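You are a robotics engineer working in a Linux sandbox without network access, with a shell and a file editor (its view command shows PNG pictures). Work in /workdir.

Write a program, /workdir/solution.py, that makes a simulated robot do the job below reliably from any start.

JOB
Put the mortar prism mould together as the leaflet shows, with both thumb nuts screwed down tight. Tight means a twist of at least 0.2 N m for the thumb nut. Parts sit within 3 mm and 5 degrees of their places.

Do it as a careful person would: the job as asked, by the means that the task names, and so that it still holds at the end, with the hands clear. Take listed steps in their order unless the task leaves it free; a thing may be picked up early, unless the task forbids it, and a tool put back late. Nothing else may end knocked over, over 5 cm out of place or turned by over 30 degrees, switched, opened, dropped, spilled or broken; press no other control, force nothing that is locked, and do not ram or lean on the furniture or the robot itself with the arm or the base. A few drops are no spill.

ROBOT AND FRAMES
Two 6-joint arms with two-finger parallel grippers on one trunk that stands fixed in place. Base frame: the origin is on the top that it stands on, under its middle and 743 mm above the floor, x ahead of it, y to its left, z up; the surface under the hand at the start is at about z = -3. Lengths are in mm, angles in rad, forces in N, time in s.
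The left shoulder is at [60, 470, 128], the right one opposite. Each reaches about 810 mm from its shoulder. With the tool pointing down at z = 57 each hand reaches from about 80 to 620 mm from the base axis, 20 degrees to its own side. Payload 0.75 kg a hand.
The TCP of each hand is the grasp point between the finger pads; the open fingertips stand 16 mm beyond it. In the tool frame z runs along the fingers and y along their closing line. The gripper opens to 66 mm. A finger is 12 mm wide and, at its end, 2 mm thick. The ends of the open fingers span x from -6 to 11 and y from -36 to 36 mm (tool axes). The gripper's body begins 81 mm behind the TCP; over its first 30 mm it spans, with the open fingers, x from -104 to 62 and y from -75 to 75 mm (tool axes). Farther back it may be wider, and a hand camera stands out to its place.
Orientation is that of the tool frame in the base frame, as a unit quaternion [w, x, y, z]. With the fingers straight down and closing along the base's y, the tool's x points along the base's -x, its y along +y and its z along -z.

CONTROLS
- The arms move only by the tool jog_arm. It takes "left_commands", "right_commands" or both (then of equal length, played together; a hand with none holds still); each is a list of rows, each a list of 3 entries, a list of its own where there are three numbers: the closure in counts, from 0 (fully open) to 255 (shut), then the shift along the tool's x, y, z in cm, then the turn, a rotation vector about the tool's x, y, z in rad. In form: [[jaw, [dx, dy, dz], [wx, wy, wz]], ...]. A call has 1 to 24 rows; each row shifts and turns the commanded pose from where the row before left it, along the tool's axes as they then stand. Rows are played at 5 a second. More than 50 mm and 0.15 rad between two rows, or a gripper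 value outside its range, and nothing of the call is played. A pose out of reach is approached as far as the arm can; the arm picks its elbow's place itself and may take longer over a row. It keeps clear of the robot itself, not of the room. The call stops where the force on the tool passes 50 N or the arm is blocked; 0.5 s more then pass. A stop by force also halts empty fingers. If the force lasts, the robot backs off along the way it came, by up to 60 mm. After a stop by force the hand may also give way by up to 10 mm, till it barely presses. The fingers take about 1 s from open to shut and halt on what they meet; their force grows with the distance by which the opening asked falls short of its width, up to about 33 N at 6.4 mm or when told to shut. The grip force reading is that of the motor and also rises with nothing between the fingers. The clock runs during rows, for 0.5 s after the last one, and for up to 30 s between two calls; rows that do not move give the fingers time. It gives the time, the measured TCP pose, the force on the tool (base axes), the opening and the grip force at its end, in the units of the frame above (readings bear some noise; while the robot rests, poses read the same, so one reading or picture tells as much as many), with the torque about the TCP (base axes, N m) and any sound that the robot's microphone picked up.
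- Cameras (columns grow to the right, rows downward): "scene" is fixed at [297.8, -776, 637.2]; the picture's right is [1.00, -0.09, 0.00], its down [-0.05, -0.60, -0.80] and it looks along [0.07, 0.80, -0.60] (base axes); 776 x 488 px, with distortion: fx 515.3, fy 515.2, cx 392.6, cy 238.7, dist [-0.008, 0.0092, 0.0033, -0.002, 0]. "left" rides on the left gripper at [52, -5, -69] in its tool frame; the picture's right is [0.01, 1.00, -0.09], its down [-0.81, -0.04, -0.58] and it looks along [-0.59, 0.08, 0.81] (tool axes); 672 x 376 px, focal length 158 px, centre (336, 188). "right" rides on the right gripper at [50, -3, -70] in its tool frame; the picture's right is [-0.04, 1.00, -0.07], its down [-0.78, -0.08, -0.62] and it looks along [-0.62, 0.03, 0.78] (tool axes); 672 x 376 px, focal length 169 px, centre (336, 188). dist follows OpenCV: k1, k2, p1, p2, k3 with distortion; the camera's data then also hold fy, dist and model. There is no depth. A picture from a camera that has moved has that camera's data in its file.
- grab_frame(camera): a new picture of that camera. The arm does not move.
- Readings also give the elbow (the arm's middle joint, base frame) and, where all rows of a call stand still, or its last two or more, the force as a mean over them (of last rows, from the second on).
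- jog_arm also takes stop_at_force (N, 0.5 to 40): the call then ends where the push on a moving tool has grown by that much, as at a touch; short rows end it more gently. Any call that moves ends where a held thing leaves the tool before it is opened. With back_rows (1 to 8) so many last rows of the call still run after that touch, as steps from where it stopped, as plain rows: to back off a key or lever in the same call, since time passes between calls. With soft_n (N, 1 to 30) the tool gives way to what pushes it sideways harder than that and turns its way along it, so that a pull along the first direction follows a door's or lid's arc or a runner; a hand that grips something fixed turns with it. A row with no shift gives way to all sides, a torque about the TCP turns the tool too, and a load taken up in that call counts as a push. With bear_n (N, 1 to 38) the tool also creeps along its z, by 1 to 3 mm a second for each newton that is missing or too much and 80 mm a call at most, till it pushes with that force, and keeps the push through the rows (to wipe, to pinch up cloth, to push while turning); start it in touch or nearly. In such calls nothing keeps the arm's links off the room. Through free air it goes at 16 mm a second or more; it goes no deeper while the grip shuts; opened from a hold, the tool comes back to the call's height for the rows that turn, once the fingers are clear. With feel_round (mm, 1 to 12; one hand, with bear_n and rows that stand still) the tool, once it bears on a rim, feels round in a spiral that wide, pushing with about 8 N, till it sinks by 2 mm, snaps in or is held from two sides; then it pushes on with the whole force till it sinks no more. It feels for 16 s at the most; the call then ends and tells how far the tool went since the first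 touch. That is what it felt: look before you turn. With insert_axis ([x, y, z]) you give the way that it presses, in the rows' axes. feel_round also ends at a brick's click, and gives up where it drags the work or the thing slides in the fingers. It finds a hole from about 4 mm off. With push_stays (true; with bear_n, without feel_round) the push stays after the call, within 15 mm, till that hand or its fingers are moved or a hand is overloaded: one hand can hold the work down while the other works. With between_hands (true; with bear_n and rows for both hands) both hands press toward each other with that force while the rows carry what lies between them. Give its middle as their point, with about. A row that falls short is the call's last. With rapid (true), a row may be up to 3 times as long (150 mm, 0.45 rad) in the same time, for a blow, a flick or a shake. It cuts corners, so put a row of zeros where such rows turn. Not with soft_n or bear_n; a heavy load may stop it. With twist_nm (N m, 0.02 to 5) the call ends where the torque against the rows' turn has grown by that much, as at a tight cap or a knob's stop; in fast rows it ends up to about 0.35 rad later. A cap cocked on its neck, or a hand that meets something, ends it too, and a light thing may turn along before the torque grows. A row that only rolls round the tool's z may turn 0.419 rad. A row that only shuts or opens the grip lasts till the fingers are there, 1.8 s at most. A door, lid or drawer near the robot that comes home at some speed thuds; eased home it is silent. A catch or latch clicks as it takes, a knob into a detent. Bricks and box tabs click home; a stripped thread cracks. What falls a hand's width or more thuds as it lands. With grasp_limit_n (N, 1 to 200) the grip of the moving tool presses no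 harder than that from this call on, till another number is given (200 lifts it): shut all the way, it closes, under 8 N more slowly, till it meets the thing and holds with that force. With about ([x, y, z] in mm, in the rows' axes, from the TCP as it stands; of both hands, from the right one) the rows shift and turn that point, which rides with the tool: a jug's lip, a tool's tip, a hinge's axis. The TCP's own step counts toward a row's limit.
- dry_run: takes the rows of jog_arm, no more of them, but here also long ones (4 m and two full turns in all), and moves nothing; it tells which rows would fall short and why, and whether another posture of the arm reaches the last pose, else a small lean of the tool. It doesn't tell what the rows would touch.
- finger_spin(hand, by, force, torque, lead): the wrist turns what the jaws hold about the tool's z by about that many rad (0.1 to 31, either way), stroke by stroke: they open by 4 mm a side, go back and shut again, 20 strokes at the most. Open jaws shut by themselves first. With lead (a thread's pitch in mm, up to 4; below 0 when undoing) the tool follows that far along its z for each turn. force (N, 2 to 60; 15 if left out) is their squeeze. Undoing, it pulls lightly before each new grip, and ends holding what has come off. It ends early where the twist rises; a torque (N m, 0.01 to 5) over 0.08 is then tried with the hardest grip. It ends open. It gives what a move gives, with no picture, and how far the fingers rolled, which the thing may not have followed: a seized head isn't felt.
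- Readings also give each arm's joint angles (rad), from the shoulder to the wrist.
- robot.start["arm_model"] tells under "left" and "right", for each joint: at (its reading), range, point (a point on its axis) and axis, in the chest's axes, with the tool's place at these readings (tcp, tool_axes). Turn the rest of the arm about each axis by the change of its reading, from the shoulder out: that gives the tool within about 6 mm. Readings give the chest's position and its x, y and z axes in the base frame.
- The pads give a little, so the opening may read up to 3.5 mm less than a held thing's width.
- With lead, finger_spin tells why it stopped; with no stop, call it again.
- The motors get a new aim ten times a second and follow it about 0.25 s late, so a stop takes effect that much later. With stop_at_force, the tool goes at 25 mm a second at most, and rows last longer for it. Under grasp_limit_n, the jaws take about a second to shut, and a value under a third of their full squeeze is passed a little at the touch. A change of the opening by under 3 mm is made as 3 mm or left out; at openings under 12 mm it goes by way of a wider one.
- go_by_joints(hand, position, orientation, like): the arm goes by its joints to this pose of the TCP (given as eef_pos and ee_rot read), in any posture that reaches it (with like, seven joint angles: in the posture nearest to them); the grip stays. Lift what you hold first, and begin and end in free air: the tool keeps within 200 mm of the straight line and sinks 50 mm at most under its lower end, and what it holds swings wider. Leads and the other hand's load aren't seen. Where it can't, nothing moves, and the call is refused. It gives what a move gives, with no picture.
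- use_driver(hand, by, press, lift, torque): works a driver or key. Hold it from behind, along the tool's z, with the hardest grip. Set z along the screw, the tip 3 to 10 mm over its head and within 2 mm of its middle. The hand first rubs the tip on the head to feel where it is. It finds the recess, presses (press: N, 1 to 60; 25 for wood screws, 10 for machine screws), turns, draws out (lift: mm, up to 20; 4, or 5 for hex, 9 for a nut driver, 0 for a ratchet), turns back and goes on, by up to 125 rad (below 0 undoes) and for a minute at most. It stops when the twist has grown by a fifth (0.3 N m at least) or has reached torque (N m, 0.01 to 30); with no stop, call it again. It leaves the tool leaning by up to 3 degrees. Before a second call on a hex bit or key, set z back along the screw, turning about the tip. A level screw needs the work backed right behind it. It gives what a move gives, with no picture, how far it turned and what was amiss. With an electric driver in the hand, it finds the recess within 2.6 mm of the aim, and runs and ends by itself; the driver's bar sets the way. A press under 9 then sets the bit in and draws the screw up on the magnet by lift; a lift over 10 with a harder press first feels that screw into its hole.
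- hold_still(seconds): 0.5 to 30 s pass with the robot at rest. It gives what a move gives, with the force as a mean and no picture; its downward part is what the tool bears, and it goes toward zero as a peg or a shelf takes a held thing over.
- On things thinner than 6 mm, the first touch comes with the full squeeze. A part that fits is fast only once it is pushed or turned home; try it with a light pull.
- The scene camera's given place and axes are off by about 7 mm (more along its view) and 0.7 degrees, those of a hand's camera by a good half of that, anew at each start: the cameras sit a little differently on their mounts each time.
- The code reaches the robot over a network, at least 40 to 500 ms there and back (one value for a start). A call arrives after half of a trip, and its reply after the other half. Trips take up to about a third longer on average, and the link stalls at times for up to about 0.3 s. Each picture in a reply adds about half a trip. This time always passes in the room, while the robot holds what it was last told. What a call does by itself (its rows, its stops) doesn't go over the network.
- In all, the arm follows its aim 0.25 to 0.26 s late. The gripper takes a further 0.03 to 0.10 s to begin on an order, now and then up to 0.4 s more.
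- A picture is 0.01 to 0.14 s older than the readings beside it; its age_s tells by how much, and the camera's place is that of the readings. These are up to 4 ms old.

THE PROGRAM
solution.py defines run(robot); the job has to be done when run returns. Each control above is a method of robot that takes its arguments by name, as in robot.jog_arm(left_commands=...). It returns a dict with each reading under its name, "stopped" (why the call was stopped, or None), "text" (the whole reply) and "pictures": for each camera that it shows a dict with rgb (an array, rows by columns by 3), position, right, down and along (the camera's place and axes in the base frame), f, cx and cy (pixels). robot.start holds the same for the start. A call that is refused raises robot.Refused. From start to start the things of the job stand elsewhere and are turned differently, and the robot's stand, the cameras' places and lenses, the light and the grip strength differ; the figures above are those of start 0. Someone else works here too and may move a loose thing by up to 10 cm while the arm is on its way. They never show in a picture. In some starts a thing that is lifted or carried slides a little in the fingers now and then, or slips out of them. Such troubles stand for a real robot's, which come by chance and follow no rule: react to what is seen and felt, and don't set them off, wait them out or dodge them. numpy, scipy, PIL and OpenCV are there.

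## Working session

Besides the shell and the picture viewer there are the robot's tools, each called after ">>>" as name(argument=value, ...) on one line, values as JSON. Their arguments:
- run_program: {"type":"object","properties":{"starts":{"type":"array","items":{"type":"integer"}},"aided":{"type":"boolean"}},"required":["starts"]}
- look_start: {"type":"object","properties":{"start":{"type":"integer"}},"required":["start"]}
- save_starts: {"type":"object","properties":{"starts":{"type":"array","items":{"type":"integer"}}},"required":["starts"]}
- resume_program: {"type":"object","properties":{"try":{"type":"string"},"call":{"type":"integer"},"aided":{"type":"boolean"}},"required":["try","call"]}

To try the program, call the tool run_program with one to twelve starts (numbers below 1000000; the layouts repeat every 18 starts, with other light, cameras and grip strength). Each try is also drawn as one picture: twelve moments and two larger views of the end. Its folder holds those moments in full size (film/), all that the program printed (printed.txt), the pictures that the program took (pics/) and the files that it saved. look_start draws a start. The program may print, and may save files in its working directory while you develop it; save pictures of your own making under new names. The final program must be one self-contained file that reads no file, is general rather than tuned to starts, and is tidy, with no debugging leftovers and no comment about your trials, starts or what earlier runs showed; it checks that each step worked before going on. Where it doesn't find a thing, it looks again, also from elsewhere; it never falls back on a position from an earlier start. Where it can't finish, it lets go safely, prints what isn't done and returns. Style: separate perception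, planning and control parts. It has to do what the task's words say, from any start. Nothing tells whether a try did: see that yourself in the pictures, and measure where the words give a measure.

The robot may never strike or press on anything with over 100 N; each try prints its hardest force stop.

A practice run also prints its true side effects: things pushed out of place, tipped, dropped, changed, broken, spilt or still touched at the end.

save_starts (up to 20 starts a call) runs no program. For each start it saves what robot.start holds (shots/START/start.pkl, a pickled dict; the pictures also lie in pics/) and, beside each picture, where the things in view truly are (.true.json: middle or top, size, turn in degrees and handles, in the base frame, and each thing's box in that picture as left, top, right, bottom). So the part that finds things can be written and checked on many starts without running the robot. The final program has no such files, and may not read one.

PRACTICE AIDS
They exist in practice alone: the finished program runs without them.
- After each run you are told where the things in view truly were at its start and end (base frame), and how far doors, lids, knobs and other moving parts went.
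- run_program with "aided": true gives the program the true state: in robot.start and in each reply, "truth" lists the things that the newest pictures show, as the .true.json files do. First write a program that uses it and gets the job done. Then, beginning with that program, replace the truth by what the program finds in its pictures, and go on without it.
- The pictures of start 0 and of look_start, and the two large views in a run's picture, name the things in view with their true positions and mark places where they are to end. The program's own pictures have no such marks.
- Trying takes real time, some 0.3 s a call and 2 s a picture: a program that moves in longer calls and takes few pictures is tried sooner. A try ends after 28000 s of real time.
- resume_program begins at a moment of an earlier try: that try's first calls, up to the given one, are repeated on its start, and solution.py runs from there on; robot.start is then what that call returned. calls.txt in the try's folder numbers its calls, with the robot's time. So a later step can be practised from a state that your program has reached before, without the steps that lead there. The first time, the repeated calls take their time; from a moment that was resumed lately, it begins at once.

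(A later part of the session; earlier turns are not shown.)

```bash
cd /workdir/dev; cat src/40_scene.py src/50_plan.py
```

```text
FLAT = pose_spread(4, 0.1, 0.05 * DEG, 3 * DEG)        # how well a part on a flat top is known
LOOSE = pose_spread(4, 3, 6 * DEG, 6 * DEG)            # a part that may lean on something
SEATED = pose_spread(2, 2, 1.5 * DEG, 1.5 * DEG)
IN_HAND = np.array([3, 0.4, 3, 1 * DEG, 5 * DEG, 1 * DEG])
SEEN = 0.45                                            # the agreement at which a part counts as seen
KIT = {PLATE: 2, DIVIDER: 4, NUT: 2}


def on_bench(points):
    return (60 < points[..., 0]) & (points[..., 0] < 700) & (np.abs(points[..., 1]) < 640)


def mid_bench(points):
    return on_bench(points) & (np.abs(points[..., 1]) < 360)


class Scene:
    """What is known of the bench and the things on it."""

    def __init__(self):
        self.bench, self.scale = Bench(), Unknown(0.06, 1.0)
        self.base, self.parts = None, []
        self.fixtures = [Part("camera mast", Unknown(1, 1), self.bench, local, FLAT, shape) for local, shape in
                         ((shift(0, 10), post_shape(58, 70)), (shift(45, 10) @ turn(y=-0.34), post_shape(30, 600)))]

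    @property
    def size(self):
        return self.scale.value[0]

    def obstacles(self):
        return [part for part in self.parts if not part.held] + self.fixtures

    def named(self, name):
        return [part for part in self.parts if part.name == name]

    def loose(self, name):
        return [part for part in self.named(name) if not part.fitted]

    def missing(self):
        return [name for name, count in KIT.items() for _ in range(count - len(self.named(name)))]

    def lying_nut(self):
        """A nut on its side about the origin, with its head toward x."""
        return shift(z=12.3 * self.size) @ turn(y=85.5 * DEG) @ shift(z=-NUT_TOP / 2 * self.size)

    def new_part(self, name, where, spread, scale=None):
        return Part(name, scale or self.scale, self.bench, inverse(self.bench.pose()) @ where, spread)

    def is_vacant(self, points, depth):
        """For each set of points, whether none lies that deep in the bench or in a known part."""
        flat = points.reshape(-1, 3)
        gaps = [part.distance(flat) for part in self.parts if not part.held] + [flat[:, 2] - self.bench.height.value]
        return (np.min(gaps, 0) > -depth).reshape(points.shape[:-1]).all(-1)

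    def spot_base(self, view):
        """The base as one picture shows it, before the arm's errors are known; or None."""
        shape, top = SHAPES[BASE], self.bench.height.value[0] + BASE_THICKNESS
        lines = [line for z in (-20, 0, 20) for line in straight_lines([view], [(top + z, top + z)], (90, 330), mid_bench)]
        poses = poses_on_lines(shape, self.size, lines, [0])
        face = np.array(list(itertools.product(range(-120, 121, 30), range(-75, 76, 30), [0], [1])))
        pixels = view.pixels((face @ poses.transpose(0, 2, 1))[..., :3])
        grey = view.warmth < np.percentile(view.warmth[view.clear], (5, 70)).mean()
        plain = view.lookup(view.clear & grey & (np.linalg.norm(view.edge_field, axis=2) < 0.2), pixels).mean(1)
        found = []
        for index in np.argsort(-plain * rough_marks([view], shape, self.size, poses))[:6]:
            base = self.new_part(BASE, poses[index], pose_spread(20, 20, 4 * DEG, 5 * DEG))
            fit([(view, base)], [base.error], (), (12, 9, 6, 4, 3, 2))
            if plain[index] > 0.5 and in_sight(view, base) > 130 and agreement([view], base) > 0.65:
                found.append(base)
        return max(found, key=lambda base: agreement([view], base) * in_sight(view, base), default=None)

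    def find_base(self, views):
        """Place the base and bring those views that show it well into line with it; gives these views."""
        spotted = {view: base for view in views if (base := self.spot_base(view))}
        if not spotted:
            return []
        middle = np.median([base.middle() for base in spotted.values()], 0)
        yaw = heading(min(spotted.values(), key=lambda base: norm(base.middle() - middle)).pose()[:, 0])
        local = shift(*middle[:2], BASE_THICKNESS * self.size) @ turn(z=yaw)
        self.base = Part(BASE, self.scale, self.bench, local, FLAT * (10, 10, 1, 1, 1, 3))
        self.parts, aligned = [self.base], []
        for (view, base), half in itertools.product(spotted.items(), (0, math.pi)):
            miss = self.base.pose() @ turn(z=half) @ inverse(base.pose())
            if norm(base.middle() - self.base.middle()) < 70 and norm(rotation_vector(miss)) < 14 * DEG:
                drift = twist(view.drift.value) @ inverse(view.tool()) @ miss @ view.tool()
                view.drift.value = np.r_[drift[:3, 3], rotation_vector(drift)]
                aligned.append(view)
        return aligned

    def calibrate(self, views, finger_sightings):
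        """Fit the arms' errors, the kit's scale and all parts to the views together."""
        models = dict.fromkeys(view.model for view in views)
        unknowns = ([self.scale, self.bench.height] + [part.error for part in self.parts] + [view.drift for view in views]
                    + [unknown for model in models for unknown in model.unknowns()])
        sightings = [(view, part) for part in self.parts for view in near(views, part.middle())]
        fit(finger_sightings + sightings, unknowns, self.parts, (3, 4, 3, 2, 2, 1.5))

    def find_leaflet(self, views):
        """The leaflet stands in the hands' way. Tells whether it was found."""
        level, found = self.bench.height.value[0], []
        lines = straight_lines(views, [(level, level)], (100, 520), lambda points: on_bench(points) & (points[..., 0] > 380))
        for size in (0.92, 1.0, 1.08):
            poses = poses_on_lines(SHAPES[LEAFLET], size, lines[:40], [LEAFLET_SLOPE])
            for index in np.argsort(-rough_marks(views, SHAPES[LEAFLET], size, poses))[:3]:
                leaflet = self.new_part(LEAFLET, poses[index], pose_spread(20, 20, 2 * DEG, 3 * DEG), Unknown(0.06, size))
                fit([(view, leaflet) for view in views], [leaflet.error, leaflet.scale], (), (10, 7, 4, 3))
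                found.append((agreement(views, leaflet, within=2.0), leaflet))
        mark, leaflet = max(found, key=lambda entry: entry[0], default=(0, None))
        say('   leaflet', [round(m, 2) for m, _ in found])  # DEV
        self.fixtures += [leaflet] * int(mark > SEEN)
        return mark > SEEN

    def add_rack(self):
        """The dividers stand on a low board that reaches out ahead of them."""
        dividers = self.named(DIVIDER)
        x, y, _ = np.median([part.middle() for part in dividers], 0)
        yaw = np.median([math.atan(math.tan(heading(part.pose()[:, 0]))) for part in dividers])
        self.fixtures.append(Part("rack", self.scale, self.bench, shift(x, y) @ turn(z=yaw), FLAT,
                                  block_shape((-80, -92, 0), (180, 92, 4))))

    def guesses(self, name, views, region):
        """Poses in which the pictures may show a part, best first."""
        level, shape = self.bench.height.value[0], SHAPES[name]
        if name == NUT:
            spots = [spot for z in (14, 26, 44, 58) for spot in brass_spots(views, level + z, region, 4)]
            lies = [shift(x, y) @ turn(z=yaw * DEG) @ turn(y=tilt * DEG) @ shift(z=-41 * self.size)
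                    for x, y in itertools.product((-4, 0, 4), repeat=2)
                    for tilt, yaw in [(0, 0), (180, 0)] + list(itertools.product((72, 90), range(0, 360, 15)))]
            poses = (np.reshape([shift(*spot) for spot in spots], (-1, 1, 4, 4)) @ np.array(lies)).reshape(-1, 4, 4)
        else:
            heights = list(itertools.product(level + np.arange(0, 101, 4), repeat=2))
            lines = [line for line in straight_lines(views, heights, (55, 230), region)
                     if self.is_vacant(np.linspace(*line, 5)[:, None], -2.5).mean() > 0.5]
            poses = poses_on_lines(shape, self.size, lines[:40], np.arange(0, 360, 15) * DEG)
        poses = poses[self.is_vacant(self.size * shape.core() @ poses[:, :3, :3].transpose(0, 2, 1) + poses[:, None, :3, 3], 0)]
        marks = nut_marks(views, self.size, poses) if name == NUT else rough_marks(views, shape, self.size, poses)
        return poses[np.argsort(-marks)]

    def find(self, name, views, region=on_bench):
        """Look for one more part of this name, however it lies. Tells whether it was found."""
        tried, found = [], []
        for where in self.guesses(name, views, region)[:400]:
            part = self.new_part(name, where, LOOSE)
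            if len(tried) < 12 and all(other.distance(part.outline()).max() > 5 for other in tried):
                tried.append(self.new_part(name, where, LOOSE))
                close = near(views, part.middle())[:6]
                fit([(view, part) for view in close], [part.error], self.parts, (5, 4, 3, 2, 1.5))
                if self.is_vacant(carry(part.matrix(), part.shape.core()), 0):
                    found.append((agreement(close, part, self.parts), part))
        mark, part = max(found, key=lambda entry: entry[0], default=(0, None))
        say('   find', name, ' '.join('%.2f@%d,%d' % (m, *p.middle()[:2]) for m, p in found))  # DEV
        self.parts += [part] * int(mark > SEEN)
        return mark > SEEN

    def refit(self, views, part, radius):
        """Fit a part anew, which may lie up to that many pixels off in the last view. Gives its agreement."""
        view = views[-1]
        extras = [] if part.held else [view.drift] + [v.wobble for v in views]
        frame = view.frames()[int(part.held)]
        to_parent = inverse(frame if part.held else frame @ part.parent.pose())[:3, :3]
        step = to_parent @ np.r_[best_shift(view, part, self.parts, radius), 0] * carry(frame, part.middle())[2] / view.focal
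        guesses = [part.error.value.copy(), part.error.value + np.r_[step * (part.error.spread[:3] > 1), 0, 0, 0]]
        return best_of([part.error] + extras, guesses,
                       lambda: fit([(v, part) for v in views], [part.error] + extras, self.parts, (8, 6, 4, 3, 2, 1.5)),
                       lambda: agreement([view], part, self.parts))

    def take_bearings(self, views):
        """Find the hand's drift from the base, where that is in sight."""
        sightings = [(view, self.base) for view in views]
        fit(sightings, [views[-1].drift] + [view.wobble for view in views], self.parts, (6, 4, 3, 2, 2, 1.5))
        return agreement(views[-1:], self.base, self.parts)


# ======================================================================================
# Planning
# ======================================================================================

# A place for a part: its pose on the parent, and the height over it from which something guides it.
Place = namedtuple("Place", "parent local entry")
# One hand takes a part by a grasp (the tool's pose in the part's frame) and sets it on a place.
Move = namedtuple("Move", "side part grasp place")

FULL_OPENING = 66.0
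HOVER, LOW_HOVER = 75.0, 45.0
MOVE_COST = 4.0
# Where the left hand looks at first (the right one likewise): x, y, the camera's height and its yaw.
SURVEY = ((250, 440, 290, 1.4), (430, 400, 290, 0.0), (420, 200, 290, -0.9), (250, 240, 280, 0.6), (300, 130, 240, 2.3),
          (360, 0, 290, 1.2), (300, -20, 330, 0.0), (240, -40, 250, -0.9), (290, 40, 260, -2.2))


def place_pose(place):
    return place.parent.pose() @ place.local


def plate_seats(base):
    return [Place(base, turn(z=yaw) @ shift(STUD_X * base.size), 20 * base.size) for yaw in (0, math.pi)]


def nut_seats(base):
    return [Place(base, seat.local @ shift(z=FOOT_TOP * base.size), 15 * base.size) for seat in plate_seats(base)]


def divider_seats(base):
    return [Place(base, shift(y=y * base.size), WALL_HEIGHT * base.size) for y in GROOVES]


def approach_opening(part):
    return GRIP_WIDTH[part.name] * part.size + (16 if part.name == NUT else 24)


def nut_grasp(size, yaw, tilt):
    """Taken from straight above, the head lies at the fingertips, so that they turn clear of the wall."""
    head = shift(z=size * (NUT_TOP + HEAD_BOTTOM) / 2)
    return head @ down(yaw) @ turn(y=tilt) @ (shift(z=-10) if abs(tilt) < 30 * DEG else shift(-2, 0, -8))


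def grasps(part, where):
    """The ways to hold a part that rests in this pose: (kind, grasp, dislike).

    Grasps of one kind hold the part alike, since they differ only by its symmetry.
    """
    if part.name == NUT:
        yaws = [(yaw * DEG, 0.0) for yaw in range(0, 360, 30)]
        if abs(where[2, 2]) < 0.8:
            yaws = [(heading(where[2]) + (half + roll) * DEG, (roll / 10) ** 2) for half in (0, 180) for roll in range(-18, 19, 9)]
        for tilt in (0, 10, -10, 20, -20, 45, -45, 52, -52, 60, -60, 75, -75, 90, -90, 110, -110):
            yield from ((tilt, nut_grasp(part.size, yaw, tilt * DEG), dislike) for yaw, dislike in yaws)
        return
    wall = shift(z=(WALL_HEIGHT - 6) * part.size)
    if part.name == PLATE:
        wall = wall @ shift((WALL_INNER + WALL_OUTER) / 2 * part.size) @ turn(z=math.pi / 2)
    for flip, tilt in itertools.product((0, 1), range(-40, 41, 10)):
        grasp = wall @ down(flip * math.pi) @ turn(y=tilt * DEG) @ shift(-3)
        yield (flip * (part.name == PLATE), tilt), grasp, ((tilt - 15) / 35) ** 2


def hand_balls(opening):
    """Balls (x, y, z, radius) in the tool frame that cover fingers, rail, camera and housing."""
    balls = []
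    for z, back, front, thick in ((14, -3, 10, 2), (7, -5, 11, 5), (0, -6, 13, 8), (-10, -9, 15, 12),
                                  (-22, -13, 17, 18), (-35, -18, 20, 23), (-50, -24, 32, 23), (-65, -26, 45, 23)):
        for x in np.linspace(back, front, 2 + (front - back) // 15):
            balls += [(x, side * (opening / 2 + y), z, 1.5 - z / 15) for side in (-1, 1) for y in (0, thick)]
    balls += [(x, y, -96, 24) for x in (-12, 18) for y in range(-60, 61, 24)]
    balls += [(56, y, -77, 22) for y in (-12, 12)]
    balls += [(-90, 0, -108, 28), (-82, 0, -135, 38), (-50, 0, -125, 34), (0, 0, -135, 45), (0, 0, -170, 45)]
    return np.array(balls)


class Planner:
    """Chooses hands, grasps, stops on the way and paths that keep clear of everything."""

    def __init__(self, scene, models):
        self.scene, self.models = scene, models

    def room(self, model, postures, balls, ignored=None):
        """For each posture, the gap between the arm with these balls on its tool and the nearest thing."""
        points = []
        for joints in postures:
            elbow, wrist = model.chain(joints)[2][[2, 4]]
            points.append(np.vstack([carry(model.tool(joints), balls[:, :3]), np.linspace(wrist, elbow, 7)]))
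        points = np.vstack(points)
        gaps = [thing.distance(points) for thing in self.scene.obstacles() if thing is not ignored]
        gaps = np.min(gaps + [points[:, 2] - self.scene.bench.height.value], 0)
        return (gaps.reshape(len(postures), -1) - np.r_[balls[:, 3], [45] * 7]).min(1)

    @staticmethod
    def headroom(model, tool):
        """How far the tool can go straight up."""
        for height in np.arange(HOVER, 0, -10):
            if model.leeway(model.joints_for(shift(z=height) @ tool)) > 0:
                return height
        return 0.0

    def holds(self, part, place):
        """The best hold of each hand and kind on a part at this place: {(side, kind): (cost, grasp)}."""
        where, balls, best = place_pose(place), hand_balls(approach_opening(part)), {}
        choices = [(kind, grasp, dislike) for kind, grasp, dislike in grasps(part, where) if (where @ grasp)[2, 2] < -0.4]
        if part.name == NUT and place.entry:
            choices = [(tilt, grasp, 1.5 * math.sqrt(abs(tilt))) for tilt, grasp, _ in choices if abs(tilt) < 30]
        for side, model in self.models.items():
            found, postures = [], []
            for kind, grasp, dislike in choices:
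                if norm(carry(where @ grasp, (0, 0, -model.lengths[2])) - model.shoulder) > sum(model.lengths[:2]) + 20:
                    continue
                path = [model.joints_for(shift(z=z) @ where @ grasp) for z in (0, max(LOW_HOVER, place.entry + 20))]
                leeway = min(model.leeway(joints) for joints in path)
                if leeway > 0.02:
                    strain = WEIGHT[part.name] / 6 * (norm((where[:3, 3] - model.shoulder)[:2]) / 600) ** 4
                    found.append((kind, grasp, dislike + strain + 4 * math.exp(-leeway / 0.18)))
                    postures += path
            gaps = self.room(model, postures, balls, part).reshape(-1, 2).min(1) if found else []
            for (kind, grasp, cost), gap in zip(found, gaps):
                cost += 2 * math.exp(-gap / 3)
                if gap > -7 and cost < best.get((side, kind), (math.inf,))[0]:
                    best[side, kind] = cost, grasp
        return best

    def rests(self, part, count):
        """Free places to set a part down, so as to take it anew or with the other hand."""
        scene, random = self.scene, np.random.default_rng(0)
        upright = [np.eye(4)] + [scene.lying_nut()] * (part.name == NUT)
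        places = [Place(scene.base, shift(x, y), 0) for x in (-25, 25) for y in (-55, 0, 55) if part.name == NUT]
        for _ in range(60 * count):
            x, y, yaw = random.uniform(110, 480), random.normal(0, 150), random.uniform(0, 2 * math.pi)
            places.append(Place(scene.bench, shift(x, y) @ turn(z=yaw) @ upright[len(places) % len(upright)], 0))

        def is_free(place):
            points = carry(place_pose(place), part.size * part.shape.samples[::3, :3])
            return all(thing.distance(points).min() > 22 for thing in scene.obstacles() if thing not in (part, place.parent))

        return list(itertools.islice(filter(is_free, places), count))

    def route(self, part, start, goals):
        """The cheapest way to bring a part to one of the goals: its cost and its moves."""
        places = [start] + goals
        holds = [self.holds(part, place) for place in places]
        cost, moves = self.cheapest(part, places, holds, len(goals))
        if cost > 2 * MOVE_COST + 2 and holds[0] and any(holds[1:]):
            rests = self.rests(part, 40)
            cost, moves = self.cheapest(part, places + rests, holds + [self.holds(part, r) for r in rests], len(goals))
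        return cost, moves

    @staticmethod
    def cheapest(part, places, holds, goal_count):
        """Dijkstra's search from the first place to one of the goals, which come next in the list."""
        frontier, closed = {0: (0.0, [])}, set()
        while frontier:
            here = min(frontier, key=lambda index: frontier[index][0])
            cost, moves = frontier.pop(here)
            if 0 < here <= goal_count:
                return cost, moves
            closed.add(here)
            for there in set(range(len(places))) - closed:
                for key in holds[here].keys() & holds[there].keys():
                    (taking, grasp), (setting, other) = holds[here][key], holds[there][key]
                    total = cost + MOVE_COST + taking + setting
                    if total < frontier.get(there, (math.inf,))[0]:
                        place = places[there]._replace(local=places[there].local @ other @ inverse(grasp))
                        frontier[there] = total, moves + [Move(key[0], part, grasp, place)]
        return math.inf, []

    def viewpoint(self, model, target, height, yaw):
        """A posture whose camera looks at the target from that height, as steeply as the arm can; or None."""
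        out = unit((target - model.shoulder) * (1, 1, 0))
        for back in range(0, 400, 15):
            tilt = np.cross(out, UP) * 0.7 * math.atan2(back, height)
            tool = (shift(*target + height * UP - back * out) @ turn(*tilt) @ down(heading(out) + yaw)
                    @ shift(*-model.given_mount[:3, 3]))
            joints = model.joints_for(tool)
            if model.leeway(joints) > 0.15 and self.room(model, [joints], hand_balls(FULL_OPENING))[0] > 30:
                return joints
        return None

    @staticmethod
    def gate(model, joints, height, radius):
        """The posture with the tool raised to a height and the wrist drawn in to a radius."""
        tool = model.reckoned(joints)
        out = (carry(tool, (0, 0, -model.lengths[2])) - model.shoulder) * (1, 1, 0)
        step = UP * max(20, height - tool[2, 3]) - unit(out) * max(0, norm(out) - radius)
        return model.solve(shift(*step) @ tool).clip(model.limits[:, 0] + 0.1, model.limits[:, 1] - 0.1)

    def path(self, model, start, end, opening, load):
        """Postures that lead from start to end with room to spare."""
        balls = hand_balls(opening)
        if load:
            balls = np.vstack([balls, np.pad(load.outline(), ((0, 0), (0, 1)))])
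        paths = [[end]]
        for height, radius in ((140, 540), (170, 470), (210, 380), (260, 480), (150, 300)):
            first, last = (self.gate(model, joints, height, radius) for joints in (start, end))
            paths += [[first, end], [last, end], [first, last, end]]
        at_ends, best = self.room(model, [start, end], balls), (-math.inf, None)
        for path in paths:
            postures = np.vstack([np.linspace(a, b, 3 + int(joint_distance(a, b) / 30)) for a, b in zip([start] + path, path)])
            if min(model.leeway(joints) for joints in path[:-1] or [end]) < min(0, model.leeway(end)):
                continue
            wanted = [min(25, at_ends[0] - 3 + 0.1 * joint_distance(start, joints),
                          at_ends[1] - 3 + 0.1 * joint_distance(end, joints)) for joints in postures]
            spare = (self.room(model, postures, balls) - wanted).min()
            if spare >= 0:
                return path
            best = max(best, (spare, path), key=lambda outcome: outcome[0])
        if best[0] < -18:
            raise Trouble(f"the {model.side} arm has no free way")
        return best[1]
```

```bash
cd /workdir/dev; cat src/60_control.py src/70_job.py
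```

```text
# ======================================================================================
# Control
# ======================================================================================

STIFFNESS = np.array([150, 150, 125, 60, 80, 60])      # N m per rad, about
FRICTION = np.array([0, 1.8, 1.4, 0, 0.2, 0])          # N m, about


class Arm:
    """Moves one arm.

    Its joints are soft and stick, so their aims lead the readings by an amount that is found by
    feedback. Waist, shoulder and elbow stick most; the wrist makes up for their sideways error.
    """

    def __init__(self, robot, side):
        self.robot, self.side = robot, side
        self.model = ArmModel(robot.start, side)
        self.reading = robot.start
        self.aim = self.joints()
        self.wrist_lead = np.zeros(3)
        self.following = np.full(3, 0.5)     # the share of its last steps that each big joint made
        self.jaw = 0
        self.load = None

    def joints(self):
        return self.model.read(self.reading)

    def tool(self):
        return self.model.tool(self.joints())

    def opening(self):
        return self.reading[self.side + "_gripper_width"]

    def weight(self):
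        return WEIGHT[self.load.name] * self.load.size ** 3 if self.load else 0.0

    def pressing(self):
        """About how hard the hand and its load bear on what is under them, in N."""
        travel = np.linalg.solve(self.model.jacobian(self.joints(), self.tool()[:3, 3]), (0, 0, 1000, 0, 0, 0))
        return self.reading[self.side + "_ft_force"][2] + self.weight() - FRICTION @ np.abs(travel)

    def picture(self):
        return self.robot.grab_frame(camera=self.side)["pictures"][self.side]

    def look(self):
        return View(self.model, self.picture(), self.opening())

    def play(self, aims, **options):
        """Send the aim through these postures, one row each, or more rows where they lie far apart."""
        rows = []
        for aim in aims:
            for count in itertools.count(1):
                poses = [self.model.reckoned(joints) for joints in np.linspace(self.aim, aim, count + 1)]
                steps = [inverse(a) @ b for a, b in zip(poses, poses[1:])]
                if all(norm(s[:3, 3]) < 45 and norm(rotation_vector(s)) < 0.145 for s in steps):
                    break
            rows += [[self.jaw, (s[:3, 3] / 10).tolist(), rotation_vector(s).tolist()] for s in steps]
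            self.aim = np.array(aim)
        for first in range(0, len(rows), 24):
            self.reading = self.robot.jog_arm(**{self.side + "_commands": rows[first:first + 24]}, **options)
            if self.reading["stopped"]:
                self.aim = self.joints()
                raise Trouble(f"the {self.side} arm was stopped: {self.reading['stopped']}")
        if self.load and not self.is_holding():
            raise Trouble(f"the {self.load.name} slipped out of the {self.side} hand")

    def is_holding(self):
        return self.load is not None and self.opening() > 3

    def choose_opening(self, opening):
        """The fingers go there during the next move."""
        self.jaw = round(255 * (1 - min(opening, FULL_OPENING) / FULL_OPENING))

    def set_opening(self, opening):
        """Move the fingers with the arm relaxed, so that it doesn't spring aside."""
        self.play([self.joints()])
        self.wrist_lead[:] = 0
        self.choose_opening(opening)
        self.play([self.aim] * 2)

    def sag_lead(self, joints):
        """The lead with which the joints bear the load."""
        lever = self.model.jacobian(joints, self.model.reckoned(joints)[:3, 3])[2]
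        return lever / 1000 * self.weight() / STIFFNESS

    def swing(self, joints):
        """Go to a posture by the joints' shortest way."""
        end = joints + self.sag_lead(joints)
        count = math.ceil(joint_distance(self.aim, end) / (28 if self.load else 40))
        share = (1 - np.cos(np.linspace(0, math.pi, count + 3)[1:])) / 2
        self.play(self.aim + share[:, None] * (end - self.aim))
        self.wrist_lead = self.sag_lead(joints)[3:]
        self.following[:] = 0.5

    def slide(self, goal, pace=12.0):
        """Take the tool to a pose along a straight line, at about that many mm a row."""
        start, lead = self.tool(), self.aim - self.joints()
        count = math.ceil(max(norm(difference(goal, start)[:3]), 1) / pace)
        self.play([self.model.joints_for(between(start, goal, (k + 1) / count)) + lead for k in range(count)])

    def nudge(self, miss, point, rise=0.0, stir=0.0):
        """One step of feedback that makes up for the miss at a point, and goes up or down by the rise.

        With stir, the wrist also takes the point round a circle that wide and twists a little.
        """
        before = self.joints()
        effect = self.model.jacobian(np.maximum(before, (-4, -4, 0.25, -4, 0.2, -4)), point)
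        sideways = effect[[0, 1, 5]]
        correction, travel = np.linalg.solve(effect, np.c_[miss, (0, 0, rise, 0, 0, 0)]).T[:, :3]
        slack = np.array([0.003, 0.002, 0.003])
        step = travel + 0.7 * (correction - correction.clip(-slack, slack))
        step += (1 - self.following) * step.clip((-0.002, -0.004, -0.002), (0.002, 0.004, 0.002))
        expected = self.following * step
        wrist = before[3:] + np.linalg.solve(sideways[:, 3:], miss[[0, 1, 5]] - sideways[:, :3] @ expected)
        aim = np.r_[self.aim[:3] + step, wrist + self.wrist_lead]
        angle = np.arange(14 if stir else 0) * math.pi / 5
        circle = stir * np.array([np.cos(angle), np.sin(angle), 0.012 * np.sin(1.5 * angle)])
        self.play([aim + np.r_[0, 0, 0, turns] for turns in np.linalg.solve(sideways[:, 3:], circle).T] + [aim])
        after = self.joints()
        self.wrist_lead = (self.wrist_lead + (0.8, 0.45, 0.9) * (wrist - after[3:])).clip(-0.05, 0.05)
        made = ((after - before)[:3] * step + 1e-6 * self.following) / (step ** 2 + 1e-6)
        self.following += 0.6 * (made.clip(0, 1) - self.following)
        say('       nudge', fmt(miss), 'rise %.1f stir %.1f' % (rise, stir), 'z %.1f' % self.tool()[2, 3], 'press %.1f' % self.pressing(), self.following.round(1), ((self.aim - after) * 1e3).round())  # DEV

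    def miss(self, goal, frame):
        """For a frame that rides with the tool: its height over its goal, its other miss, and its place."""
        now = self.tool() @ frame
        miss = difference(goal, now)
        return -miss[2], miss * (1, 1, 0, 1, 1, 1), now[:3, 3]

    def settle(self, goal, frame=np.eye(4), across=0.8, within=1.5):
        """Nudge till the frame lies at its goal, or rests on something. Gives the height left."""
        behind = 0.0
        for _ in range(22):
            height, miss, point = self.miss(goal, frame)
            there = abs(height) < within or (height > 0 and behind > 6 and self.pressing() > 4)
            if there and (np.abs(miss) < pose_spread(across, 1, 1.5 * DEG, 1.0 * DEG * across)).all():
                break
            rise = 0.0 if there else float(np.clip(-0.65 * height, -14, 14))
            self.nudge(miss, point, rise)
            behind = max(0.0, 0.8 * behind - rise - (height - self.miss(goal, frame)[0]))
        return self.miss(goal, frame)[0]

    def lift(self, rise, frame=np.eye(4)):
        """Go straight up out of a seat, without dragging on it while the joints take the load."""
        goal = shift(z=rise) @ self.tool() @ frame
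        self.following[:] = 0
        for _ in range(25):
            height, miss, point = self.miss(goal, frame)
            if height > 0:
                return
            self.nudge(miss, point, 5.0)
        raise Trouble(f"the {self.side} hand doesn't come up")

    def insert(self, seat, frame, entry, home):
        """Lower a frame into its seat, till it rests less than the home height over it. Gives the height left.

        It waits to be in line before the height of the entry, and stirs gently where it hangs.
        """
        behind, stirs, waits = 0.0, 0, 0
        for _ in range(80):
            height, miss, point = self.miss(seat, frame)
            resting = behind > 4 and self.pressing() > 0.5 * self.weight() + 2
            if (resting and height < home) or stirs > 8:
                break
            off = norm(miss[:2]) + 50 * abs(miss[5])
            step, stir = (min(8.0, max(2.0, 0.5 * (height - entry - 3))) if height > entry - 3 else 3.5), 0.0
            if entry and entry < height < entry + 2 + 2 * off and off > 0.8 + 0.06 * waits and not resting:
                step, waits = 0.0, waits + 1
            elif resting:
                stirs += 1
                step, stir = 1.0 * (self.pressing() < self.weight() + 5), 0.9 + 0.25 * stirs
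            if height < entry - 4:
                miss[:2] -= miss[:2].clip(-0.5, 0.5)
            say('     ins h %.1f behind %.1f' % (height, behind))  # DEV
            self.nudge(miss, point, -step, stir)
            sunk = height - self.miss(seat, frame)[0]
            behind = max(0.0, 0.9 * behind + step - sunk) if not stir else 5.0 * (sunk < 1)
            stirs *= sunk < 2.5
        return self.miss(seat, frame)[0]


# ======================================================================================
# The job
# ======================================================================================

class Job:
    def __init__(self, robot):
        self.robot = robot
        self.arms = {side: Arm(robot, side) for side in ("left", "right")}
        self.scene = Scene()
        self.planner = Planner(self.scene, {side: arm.model for side, arm in self.arms.items()})

    def travel(self, arm, joints):
        for posture in self.planner.path(arm.model, arm.joints(), joints, arm.opening(), arm.load):
            arm.swing(posture)
            say('   swung', arm.side, posture, fmt(six(arm.tool())))  # DEV

    def park(self, arm):
        joints = arm.model.solve(shift(290, math.copysign(540, arm.model.shoulder[1]), 210) @ down())
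        if joint_distance(arm.joints(), joints) > 40:
            self.travel(arm, joints)

    def use(self, side):
        """Get the other arm out of the way of this one."""
        for arm in self.arms.values():
            if arm.side != side:
                self.park(arm)
        return self.arms[side]

    def over(self, arm, tool):
        return shift(z=self.planner.headroom(arm.model, tool)) @ tool

    def hover(self, arm, tool):
        arm.model.forget_drift()
        self.travel(arm, arm.model.joints_for(self.over(arm, tool)))

    def see_load(self, arm):
        """Look how the load lies in the hand now."""
        view, part = arm.look(), arm.load
        part.place(arm.model, part.pose(), IN_HAND)
        mark = self.scene.refit([view], part, 16)
        note('load', view, self.scene, '%.2f' % mark, fmt(part.error.value), arm.opening())  # DEV
        return view

    def pick(self, move):
        arm, part, views = self.use(move.side), move.part, []
        arm.choose_opening(approach_opening(part))
        self.hover(arm, part.pose() @ move.grasp)
        for height, across, within in ((30, 3.0, 5.0), (0, 0.9, 1.5)):
            views.append(arm.look())
            mark = self.scene.refit(views, part, 16)
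            note('pick', views[-1], self.scene, '%.2f' % mark, fmt(part.error.value), fmt(arm.model.drift.value))  # DEV
            if mark < SEEN:
                raise Trouble(f"the {part.name} isn't where it was")
            arm.settle(shift(z=height) @ part.pose() @ move.grasp, across=across, within=within)
        arm.set_opening(0)
        say('   closed', arm.opening(), GRIP_WIDTH[part.name] * part.size, fmt(difference(part.pose() @ move.grasp, arm.tool())))  # DEV
        if abs(arm.opening() - GRIP_WIDTH[part.name] * part.size) > 3.5:
            raise Trouble(f"the fingers missed the {part.name}")
        part.place(arm.model, inverse(move.grasp), IN_HAND)
        arm.load, top = part, self.over(arm, arm.tool())
        arm.lift(8)
        arm.slide(top)
        self.see_load(arm)

    def put(self, move):
        arm, part, place, views = self.arms[move.side], move.part, move.place, []
        seat = place_pose(place)
        self.hover(arm, seat @ inverse(part.pose()))
        home = 10.0 if not place.entry else place.entry - 1 if part.name == NUT else 3.5
        for _ in range(3):
            for height in (22, 8)[bool(views):]:
                arm.settle(shift(z=place.entry + height) @ seat, part.pose(), across=2.0, within=0.3 * height)
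                views.append(self.see_load(arm))
                mark = self.scene.take_bearings(views)
                say('   bearings %.2f' % mark, fmt(arm.model.drift.value))  # DEV
            left = arm.insert(seat, part.pose(), place.entry, home)
            say('   inserted', left)  # DEV
            if left < home or (part.name == NUT and place.entry):
                return
            arm.lift(place.entry + 6 - left, part.pose())
        raise Trouble(f"the {part.name} doesn't go into its place")

    def let_go(self, arm, place):
        part, arm.load = arm.load, None
        arm.set_opening(approach_opening(part))
        part.place(place.parent, place.local, SEATED if place.entry else FLAT)
        top = self.over(arm, arm.tool())
        arm.lift(6)
        arm.slide(top)
        view = arm.look()
        self.scene.take_bearings([view])
        mark = self.scene.refit([view], part, 16)
        note('left', view, self.scene, '%.2f' % mark, fmt(part.error.value), fmt(arm.model.drift.value))  # DEV
        if mark < SEEN:
            raise Trouble(f"the {part.name} didn't stay where it was put")

    def bring(self, name, seats):
        """Bring a loose part of that name to one of the seats; gives the last move, with the part still held."""
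        parts = self.scene.loose(name)
        for _ in range(5):
            _, moves = min((self.planner.route(part, Place(part.parent, part.local(), 0), seats) for part in parts),
                           key=lambda route: route[0])
            if not moves:
                raise Trouble(f"no hand can bring a {name} to its place")
            move, parts = moves[0], [moves[0].part]
            say('ROUTE', name, self.robot.n, [(m.side, round(math.degrees(math.atan2(m.grasp[2, 0], -m.grasp[2, 2]))), place_pose(m.place)[:3, 3].round()) for m in moves])  # DEV
            self.pick(move)
            self.put(move)
            if len(moves) == 1:
                return move
            self.let_go(self.arms[move.side], move.place)
        raise Trouble(f"the {name} doesn't get to its place")
```

```bash
cd /workdir/dev; for f in lib.py devhooks.py aided.py exp1.py exp2.py exp3.py surv0.py mv.py plan0.py edit.py; do echo "#### $f"; cat $f; done; ls ../runs; ls ../runs/013_start18 ../runs/013_start18/*/ | head -80
```

```text
#### lib.py
import glob, pickle, sys, os
_src = ''.join(open(f).read() for f in sorted(glob.glob('/workdir/dev/src/*.py')))
exec(compile(_src, '/tmp/_lib.py', 'exec')); open('/tmp/_lib.py', 'w').write(_src)
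np.set_printoptions(suppress=True, linewidth=220, precision=1)
_h = open('/workdir/dev/devhooks.py').read().replace("open('out.txt', 'w')", "sys.stdout"); exec(_h)
def load(run): return pickle.load(open('/workdir/runs/' + run + '/log.pkl', 'rb'))
class Replay:
    Refused = KeyError
    def __init__(s, run): s.start, s.log = load(run); s.n = 0; s.last = s.start
    def __getattr__(s, name):
        def call(**k):
            if name == 'grab_frame':
                while s.log[s.n][0] != name: s.n += 1
            elif s.log[s.n][0] != name: return s.last
            s.last = s.log[s.n][2]; s.n += 1; return s.last
        return call
#### devhooks.py
# ---- development only ----
import pickle, time, builtins
np.set_printoptions(suppress=True, linewidth=200, precision=2)
_out = open('out.txt', 'w')
def say(*a):
    builtins.print(*a, file=_out, flush=True)
def fmt(six):
    return '[' + ' '.join('%.1f' % v for v in six[:3]) + ' | ' + ' '.join('%.2f' % (v / DEG) for v in six[3:]) + ']'
def six(T): return np.r_[T[:3, 3], rotation_vector(T)]
def draw(view, parts, name=None, z=2):
    im = cv2.resize(np.ascontiguousarray(view.rgb[:, :, ::-1]).astype(np.uint8), None, fx=z, fy=z, interpolation=cv2.INTER_CUBIC)
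    for part in parts:
        if part.held and part.parent is not view.model: continue
        _, px, n, tr = view.visible_edges(part, parts)
        if not len(px): continue
        o, c = view.find_edges(px, n, 2.5, part.shape.brass)
        for u, ok in zip(px, (abs(o) < .8) & (c > .3)):
            cv2.circle(im, tuple((((u + .5) * z - .5) * 16).round().astype(int)), 12, (0, 255, 0) if ok else (0, 0, 255), -1, cv2.LINE_AA, 4)
    if name: cv2.imwrite(name + '.jpg', im, [cv2.IMWRITE_JPEG_QUALITY, 90])
    return im
class Spy:
    def __init__(s, robot): s._r = robot; s.start = robot.start; s.Refused = robot.Refused; s.n = 0; s.log = []; s.last = robot.start
    def __getattr__(s, name):
        def call(**k):
            r = getattr(s._r, name)(**k); s.n += 1; s.last = r; s.log.append((name, k, r))
            extra = [l for l in r['text'].split('\n') if not l.startswith(('left_', 'right_', 'chest', 't:', 'taken', 'right joints', 'left joints', 'truth'))]
            if r['stopped'] or extra: say('   #%d' % s.n, name, r['stopped'], extra)
            return r
        return call
    def dump(s): pickle.dump((s.start, s.log), open('log.pkl', 'wb'))
_count = itertools.count()
def note(tag, view, scene, *a):
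    n = next(_count); say('  [%03d]' % n, tag, *a); draw(view, scene.parts, 'v%03d_%s' % (n, tag))
#### aided.py
def view_pose(model, target, height, yaw):
    """tool pose whose camera looks at the target"""
    target = np.array(target, float); out = unit((target - model.shoulder) * (1, 1, 0))
    for back in range(0, 400, 10):
        eye = target + height * UP - back * out
        R = turn(*(np.cross(out, UP) * math.atan2(back, height) * .7)) @ down(heading(out) + yaw)
        T = shift(*eye) @ R @ shift(*-model.mount()[:3, 3])
        if model.leeway(model.joints_for(T)) > .15: return T
def truth(job, name=None):
    r = job.robot.grab_frame(camera='scene')
    return [(t['name'], t['centre'], t['yaw'], t['tilt']) for t in r['truth'] if name in (None, t['name'])]
def from_truth(S, t, s, z0, k=0):
    P = shift(*t['centre'][:2]) @ turn(z=t['yaw'] * DEG)
    if t['name'] == 'mould base': return Part(BASE, S.scale, S.bench, P @ shift(z=14 * s), FLAT * (5, 5, 1, 1, 1, 3))
    if t['name'] == 'end plate': return Part(PLATE, S.scale, S.bench, P @ shift(8.6 * s), FLAT * (5, 5, 1, 1, 1, 3))
    if t['name'] == 'mould divider': return Part(DIVIDER, S.scale, S.bench, P @ shift(z=t['foot_top_z'][0] - z0), pose_spread(20, 1, 1 * DEG, .1))
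    if t['name'] == 'thumb nut': return Part(NUT, S.scale, S.bench, P @ shift(z=t['centre'][2] - z0) @ turn(z=k * math.pi / 2) @ turn(y=t['tilt'] * DEG) @ shift(z=-25.7 * s), LOOSE)
def nut_from_truth(S, t, s, z0, views):
    opts = []
    for k in range(4):
        p = from_truth(S, t, s, z0, k); fit([(v, p) for v in views], [p.error], S.parts, (6, 4, 3, 2, 2)); opts.append((agreement(views, p, S.parts), k, p))
    say('nut', [round(o[0], 2) for o in opts]); return max(opts)[2]
def aided_survey(job):
    S = job.scene; T = job.robot.start['truth']; b = [t for t in T if t['name'] == 'mould base'][0]; job.s0 = s = b['size'][0] / 280; job.z0 = z0 = b['foot_top_z'][0]; S.scale.value[0] = s
    S.parts = [from_truth(S, t, s, z0) for t in T if t['name'] not in ('thumb nut', 'leaflet')]; S.base = S.parts[0]
    t = [t for t in T if t['name'] == 'leaflet'][0]
    S.fixtures.append(Part(LEAFLET, Unknown(1, t['size'][0] / 420), S.bench, shift(*t['centre'][:2]) @ turn(z=t['yaw'] * DEG) @ shift(y=-t['size'][1] / 2) @ turn(x=LEAFLET_SLOPE), FLAT))
    D = S.loose(DIVIDER); c = np.mean([p.middle() for p in D], 0)
    S.fixtures.append(Part('rack', S.scale, S.bench, shift(c[0], c[1]) @ pose(D[0].pose()[:3, :3]), FLAT, block_shape((-80, -92, 0), (180, 92, 4))))
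    for a in job.arms.values(): job.park(a)
    sight = []; un = [S.scale, S.bench.height] + [p.error for p in S.parts]; allv = []
    for k, a in job.arms.items():
        m = a.model; pics = []
        spots = [(S.base.middle(), h, y) for h, y in ((300, 0), (260, -1.6), (180, -.8), (180, .8), (260, 1.6))]
        mine = [p.middle() for p in S.loose(PLATE)] if k == 'right' else [t['centre'] for t in T if t['name'] == 'thumb nut']
        spots += [(mine[0], 200, 1.2), (mine[0], 180, -.4), (mine[-1], 200, -1.5), (mine[-1], 180, 0.2)]
        for p, h, y in spots:
            q = m.joints_for(view_pose(m, p, h, y))
            if job.planner.room(m, [q], hand_balls(66))[0] > 15: job.travel(a, q); pics.append(a.picture())
        sight.append(fit_mount(m, pics, a.opening())); say(k, 'mount', fmt(m.mount_error.value), agreement([sight[-1][0]], sight[-1][1]))
        views = []
        for pic in pics:
            m.forget_drift(); v = View(m, pic, a.opening()); v.drift.spread *= .4; views.append(v)
            if len(views) == 1:
                gs = []
                for r in (-6, -3, 0, 3, 6):
                    m.joint_error.value[:] = 0; m.joint_error.value[5] = r * DEG
                    d = best_shift(v, S.parts, S.parts, 24) / v.focal * .8
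                    w = inverse(v.frames()[0])[:3, :3] @ (d[1], -d[0], 0)
                    g = m.joint_error.value.copy(); g[3:] += np.linalg.solve(m.chain(v.joints)[1][3:].T, w); gs.append(g)
                best_of([m.joint_error], gs, lambda: fit([(v, p) for p in S.parts], [m.joint_error], S.parts, (8, 6, 4, 3, 2)), lambda: sum(agreement([v], p, S.parts) for p in S.parts))
            fit([(v, p) for v in views for p in S.parts], [m.joint_error], S.parts, (6, 4, 3))
        sight += [(v, p) for v in views for p in S.parts]; un += m.unknowns() + [v.drift for v in views]; m.forget_drift()
        C = fit(sight, un, S.parts); allv += views
        say(k, 'scale', S.scale.value[0], s, C[0, 0] ** .5, 'z', S.bench.height.value, z0, 'joint', m.joint_error.value / DEG, 'sag', m.sag.value * 1e3, fmt(m.stand_error.value), fmt(m.mount_error.value))
        for v in views: say('   drift', fmt(v.drift.value), np.array([agreement([v], p, S.parts) for p in S.parts]))
        job.park(a)
    S.parts += [nut_from_truth(S, t, s, z0, allv) for t in T if t['name'] == 'thumb nut']
    for p in S.parts: p.place(p.parent, p.local(), LOOSE if p.name == NUT else FLAT if p.name != DIVIDER else pose_spread(4, 1, DEG, 3 * DEG))
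def aided_refind(job, name, arm):
    S = job.scene; v = arm.look(); T = [t for t in job.robot.last['truth'] if t['name'].endswith(name)]
    for t in T:
        if min(norm((p.middle() - t['centre'])[:2]) for p in S.parts if p.name == name) > 18:
            gone = max(S.loose(name), key=lambda p: min(norm(p.middle() - u['centre']) for u in T) * (norm(p.middle() - t['centre']) < 130)); S.parts.remove(gone)
            S.parts.append(nut_from_truth(S, t, job.s0, job.z0, [v]) if name == NUT else from_truth(S, t, job.s0, job.z0)); say('refound', t)
def save(job, tag):
    import sys, types
    mod = sys.modules.setdefault(Job.__module__, types.ModuleType(Job.__module__))
    for k, c in list(globals().items()):
        if isinstance(c, type): setattr(mod, k, c)
    r = job.robot; job.robot = None
    for a in job.arms.values(): a.robot = None
    try: pickle.dump(job, open('job_%d.pkl' % r.n, 'wb')); say('SAVED', tag, r.n, Job.__module__)
    except Exception as e: say('save failed', e)
    job.robot = r
    for a in job.arms.values(): a.robot = r
def restore(path, robot):
    class U(pickle.Unpickler):
        def find_class(s, m, n): return globals()[n] if n in globals() and not m.startswith('numpy') else super().find_class(m, n)
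    job = U(open(path, 'rb')).load(); job.robot = robot
    for a in job.arms.values(): a.robot = robot
    return job
def run(robot):
    robot = Spy(robot)
    try: main(robot)
    finally: robot.dump()
#### exp1.py
def main(robot):
    job = Job(robot); aided_survey(job); save(job, 'survey'); S = job.scene
    for name, seats in ((PLATE, plate_seats), (NUT, nut_seats), (DIVIDER, divider_seats)):
        for seat in sorted(seats(S.base), key=lambda p: place_pose(p)[1, 3] * (-1 if name == PLATE else 1)):
            for attempt in range(2):
                try:
                    move = job.bring(name, [seat]); arm = job.arms[move.side]
                    if name == NUT:
                        job.move = move; save(job, 'on stud'); say(truth(job, 'thumb nut')); job.see_load(arm)
                        for i in range(5):
                            r = arm.reading = robot.finger_spin(hand=arm.side, by=31, force=20, torque=0.35, lead=1.0); say(r['text'][:900].replace('\n', ' | '), '\n', truth(job, 'thumb nut'), fmt(six(arm.tool())))
                            if r['stopped'] or 'tight' in r['text']: break
                        arm.aim = arm.joints(); arm.choose_opening(arm.opening())
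                    job.let_go(arm, move.place); move.part.fitted = True; say(truth(job)); save(job, name)
                    break
                except Trouble as e:
                    say('TROUBLE', e)
                    if 'where it was' not in str(e) or attempt: return
                    arm = min(job.arms.values(), key=lambda a: a.tool()[2, 3]); arm.slide(shift(z=40) @ arm.tool()); aided_refind(job, name, arm)
#### exp2.py
def main(robot):
    job = restore('/workdir/runs/011_start7/job_217.pkl', robot); a = job.arms['right']; a.load = None
    def st(tag): r = a.reading; say(tag, r['t'], a.joints(), r['right_eef_pos'], r['right_ft_force'], r['right_moment'], a.opening(), truth(job, 'thumb nut')[0])
    def roll(to):
        n = math.ceil(abs(to - a.aim[5]) / .41); a.reading = robot.jog_arm(right_commands=[[a.jaw, [0, 0, 0], [0, 0, (to - a.aim[5]) / n]]] * n); a.aim[5] = to
    st('start')
    for to in (-1, 0, 1, 2, 2.9): roll(to); st('turn')
    for k in range(8):
        a.choose_opening(36); a.play([a.aim]); roll(-2.9); st('back'); a.choose_opening(0); a.play([a.aim])
        for to in (0, 2.9): roll(to); st('turn')
        if k % 3 == 0: note('n', a.look(), job.scene)
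#### exp3.py
def main(robot):
    job = Job(robot)
    for side, sign in (('left', 1), ('right', -1)):
        a = job.use(side)
        for x, y, h, yaw in SURVEY:
            job.travel(a, job.planner.viewpoint(a.model, np.array([x, sign * y, 0]), h, sign * yaw)); a.picture()
#### surv0.py
from lib import *
import time
def survey(run):
    st,L=load(run); S=Scene(); views=[]; fs=[]; t=time.time()
    for side in ('left','right'):
        m=ArmModel(st,side); P=[r['pictures'][side] for nm,k,r in L if nm=='grab_frame' and k['camera']==side][:9]
        fs.append(fit_mount(m,P,66.1))
        for p in P: m.forget_drift(); m.drift.spread*=.5; views.append(View(m,p,66.1))
    t1=time.time(); al=S.find_base(views); print(run,'base in',[views.index(v) for v in al],'%.0f %.0fs'%(t1-t,time.time()-t1))
    S.calibrate(al,fs); S.calibrate(views,fs); t1=time.time()
    for name in S.missing(): S.find(name,views)
    t2=time.time(); S.calibrate(views,fs); S.find_leaflet(views)
    T=st['truth']; b=T[0]; print('  scale %.4f %.4f z %.1f %.0f'%(S.size,b['size'][0]/280,S.bench.height.value[0],b['foot_top_z'][0]),'%.0f %.0fs'%(t2-t1,time.time()-t2), 'maxdrift',fmt(np.abs([v.drift.value for v in views]).max(0)))
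    for p in S.parts+S.fixtures[2:]:
        c=carry(p.matrix(),{BASE:(0,0,2),PLATE:(-8.6,0,20)}.get(p.name,p.shape.middle)); ts=[t for t in T if t['name'].endswith(p.name)]
        if not ts: continue
        t=min(ts,key=lambda t:norm(c-t['centre'])); e=c-t['centre']
        if norm(e)>4 or (p.name in (PLATE,DIVIDER) and min(lean(p.pose()),math.pi-lean(p.pose()))>.03): print('  OFF',p.name,e,'lean %.1f'%(lean(p.pose())/DEG),t['tilt'],p.size*420 if p.name==LEAFLET else '',t['size'])
    return S,views
if __name__=='__main__':
    for n in sys.argv[1:]: S,V=survey(n if '_' in n else '013_start'+n)
#### mv.py
import sys,glob,cv2,numpy as np
R='/workdir/runs/'+sys.argv[1]+'/'
ims=[cv2.imread(glob.glob(R+'v%03d*'%int(i))[0]) for i in sys.argv[2:]]
if len(ims)>1:
    ims+=[ims[0]*0]*(len(ims)%2); im=cv2.resize(np.vstack([np.hstack(ims[i:i+2]) for i in range(0,len(ims),2)]),None,fx=.7,fy=.7,interpolation=cv2.INTER_AREA)
else: im=ims[0]
cv2.imwrite('/tmp/a.png',im)
#### plan0.py
from lib import *
import layouts, time
class Sc:
    def obstacles(s): return s.parts+s.fixtures
    def lying_nut(s): return shift(z=12.3*s.scale.value[0])@turn(y=85*DEG)@shift(z=-25.7*s.scale.value[0])
def world(n, nutflip=0):
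    st=pickle.load(open(f'/workdir/shots/{n}/start.pkl','rb')); T=layouts.things(n); S=Sc(); S.bench=Bench(); b=[t for t in T if t['name']=='mould base'][0]
    s=b['size'][0]/280; S.scale=Unknown(.05,s); S.bench.height.value[0]=z0=b['foot_top_z'][0]; S.parts=[]; one=Unknown(1,1); F=np.ones(6)
    S.fixtures=[Part('mast',one,S.bench,shift(0,10),F,post_shape(58,60)),Part('mast',one,S.bench,shift(45,10)@turn(y=-.337),F,post_shape(30,600))]
    for t in T:
        P=shift(*t['centre'][:2])@turn(z=t['yaw']*DEG)
        if t['name']=='mould base': S.base=Part(BASE,S.scale,S.bench,P@shift(z=14*s),F); S.parts.append(S.base)
        if t['name']=='end plate': S.parts.append(Part(PLATE,S.scale,S.bench,P@shift(8.6*s),F))
        if t['name']=='mould divider': S.parts.append(Part(DIVIDER,S.scale,S.bench,P@shift(z=9*s),F))
        if t['name']=='thumb nut': S.parts.append(Part(NUT,S.scale,S.bench,P@shift(z=t['centre'][2]-z0)@turn(z=nutflip*math.pi/2)@turn(y=t['tilt']*DEG)@shift(z=-25.7*s),F))
        if t['name']=='leaflet': S.fixtures.append(Part(LEAFLET,Unknown(1,t['size'][0]/420),S.bench,P@shift(y=-t['size'][1]/2)@turn(x=LEAFLET_SLOPE),F))
    D=[p for p in S.parts if p.name==DIVIDER]; c=np.mean([p.middle() for p in D],0)
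    S.fixtures.append(Part('rack',S.scale,S.bench,shift(c[0],c[1])@pose(D[0].pose()[:3,:3]),F,block_shape((-80,-92,0),(180,92,6))))
    return S,{k:ArmModel(st,k) for k in ('left','right')}
def show(P,part,goals):
    t=time.time(); c,ms=P.route(part,Place(part.parent,part.local(),0),goals)
    print('   ',part.name,part.middle()[:2].round(),'%.1f'%c,[(m.side[0],round(math.degrees(math.atan2(m.grasp[2,0],-m.grasp[2,2]))),place_pose(m.place)[:3,3].round().tolist()) for m in ms],'%.1fs'%(time.time()-t))
    if ms: part.place(ms[-1].place.parent,ms[-1].place.local,np.ones(6))
if __name__=='__main__':
  for n in map(int,sys.argv[1:]) if sys.argv[1:] else range(18):
    S,M=world(n,n); P=Planner(S,M); print(n)
    for name,seats in ((PLATE,plate_seats),(NUT,nut_seats),(DIVIDER,divider_seats)):
        for part,seat in zip(sorted([p for p in S.parts if p.name==name],key=lambda p:p.middle()[1]),sorted(seats(S.base),key=lambda p:place_pose(p)[1,3])): show(P,part,[seat])
#### edit.py
def sub(p,a,b):
    p='/workdir/dev/'+p; s=open(p).read(); assert s.count(a)==1,(p,a,s.count(a)); open(p,'w').write(s.replace(a,b))
002_start1
003_start0
004_start0
005_start18
005_start7
005_start9
006_start18
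006_start3
006_start7
007_start3
008_start13
008_start9
009_start9
010_start13
010_start3
010_start7
010_start9
011_start7
011_start9
012_start7
013_start18
013_start19
013_start20
013_start21
013_start22
013_start23
013_start24
013_start25
013_start26
013_start27
013_start28
013_start29
../runs/013_start18:
calls.txt
film
film.png
log.pkl
out.txt
pics
printed.txt
solution.py

../runs/013_start18/film/:
00_0s.png
01_5s.png
02_11s.png
03_30s.png
04_38s.png
05_45s.png
06_51s.png
07_59s.png
08_67s.png
09_85s.png
10_93s.png
11_93s.png

../runs/013_start18/pics/:
000_left.json
000_left.png
000_right.json
000_right.png
000_scene.json
000_scene.png
006_left.json
006_left.png
008_left.json
008_left.png
011_left.json
011_left.png
013_left.json
013_left.png
016_left.json
016_left.png
018_left.json
018_left.png
021_left.json
021_left.png
023_left.json
023_left.png
026_left.json
026_left.png
032_right.json
032_right.png
034_right.json
034_right.png
037_right.json
037_right.png
039_right.json
039_right.png
042_right.json
042_right.png
044_right.json
044_right.png
047_right.json
047_right.png
049_right.json
049_right.png
052_right.json
052_right.png
```

```bash
cd /workdir/dev; cat > mont2.py <<'E'
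import sys,glob,cv2,numpy as np
R='/workdir/runs/'+sys.argv[1]+'/pics/'
fs=sorted(glob.glob(R+'*_%s.png'%sys.argv[2]))[1:10]
ims=[cv2.imread(f) for f in fs]
cv2.imwrite('/tmp/a.png',np.vstack([np.hstack(ims[i:i+3]) for i in range(0,9,3)]))
E
python3 mont2.py 013_start18 left; cp /tmp/a.png /tmp/b.png; python3 mont2.py 013_start18 right
```

```text
(no output)
```

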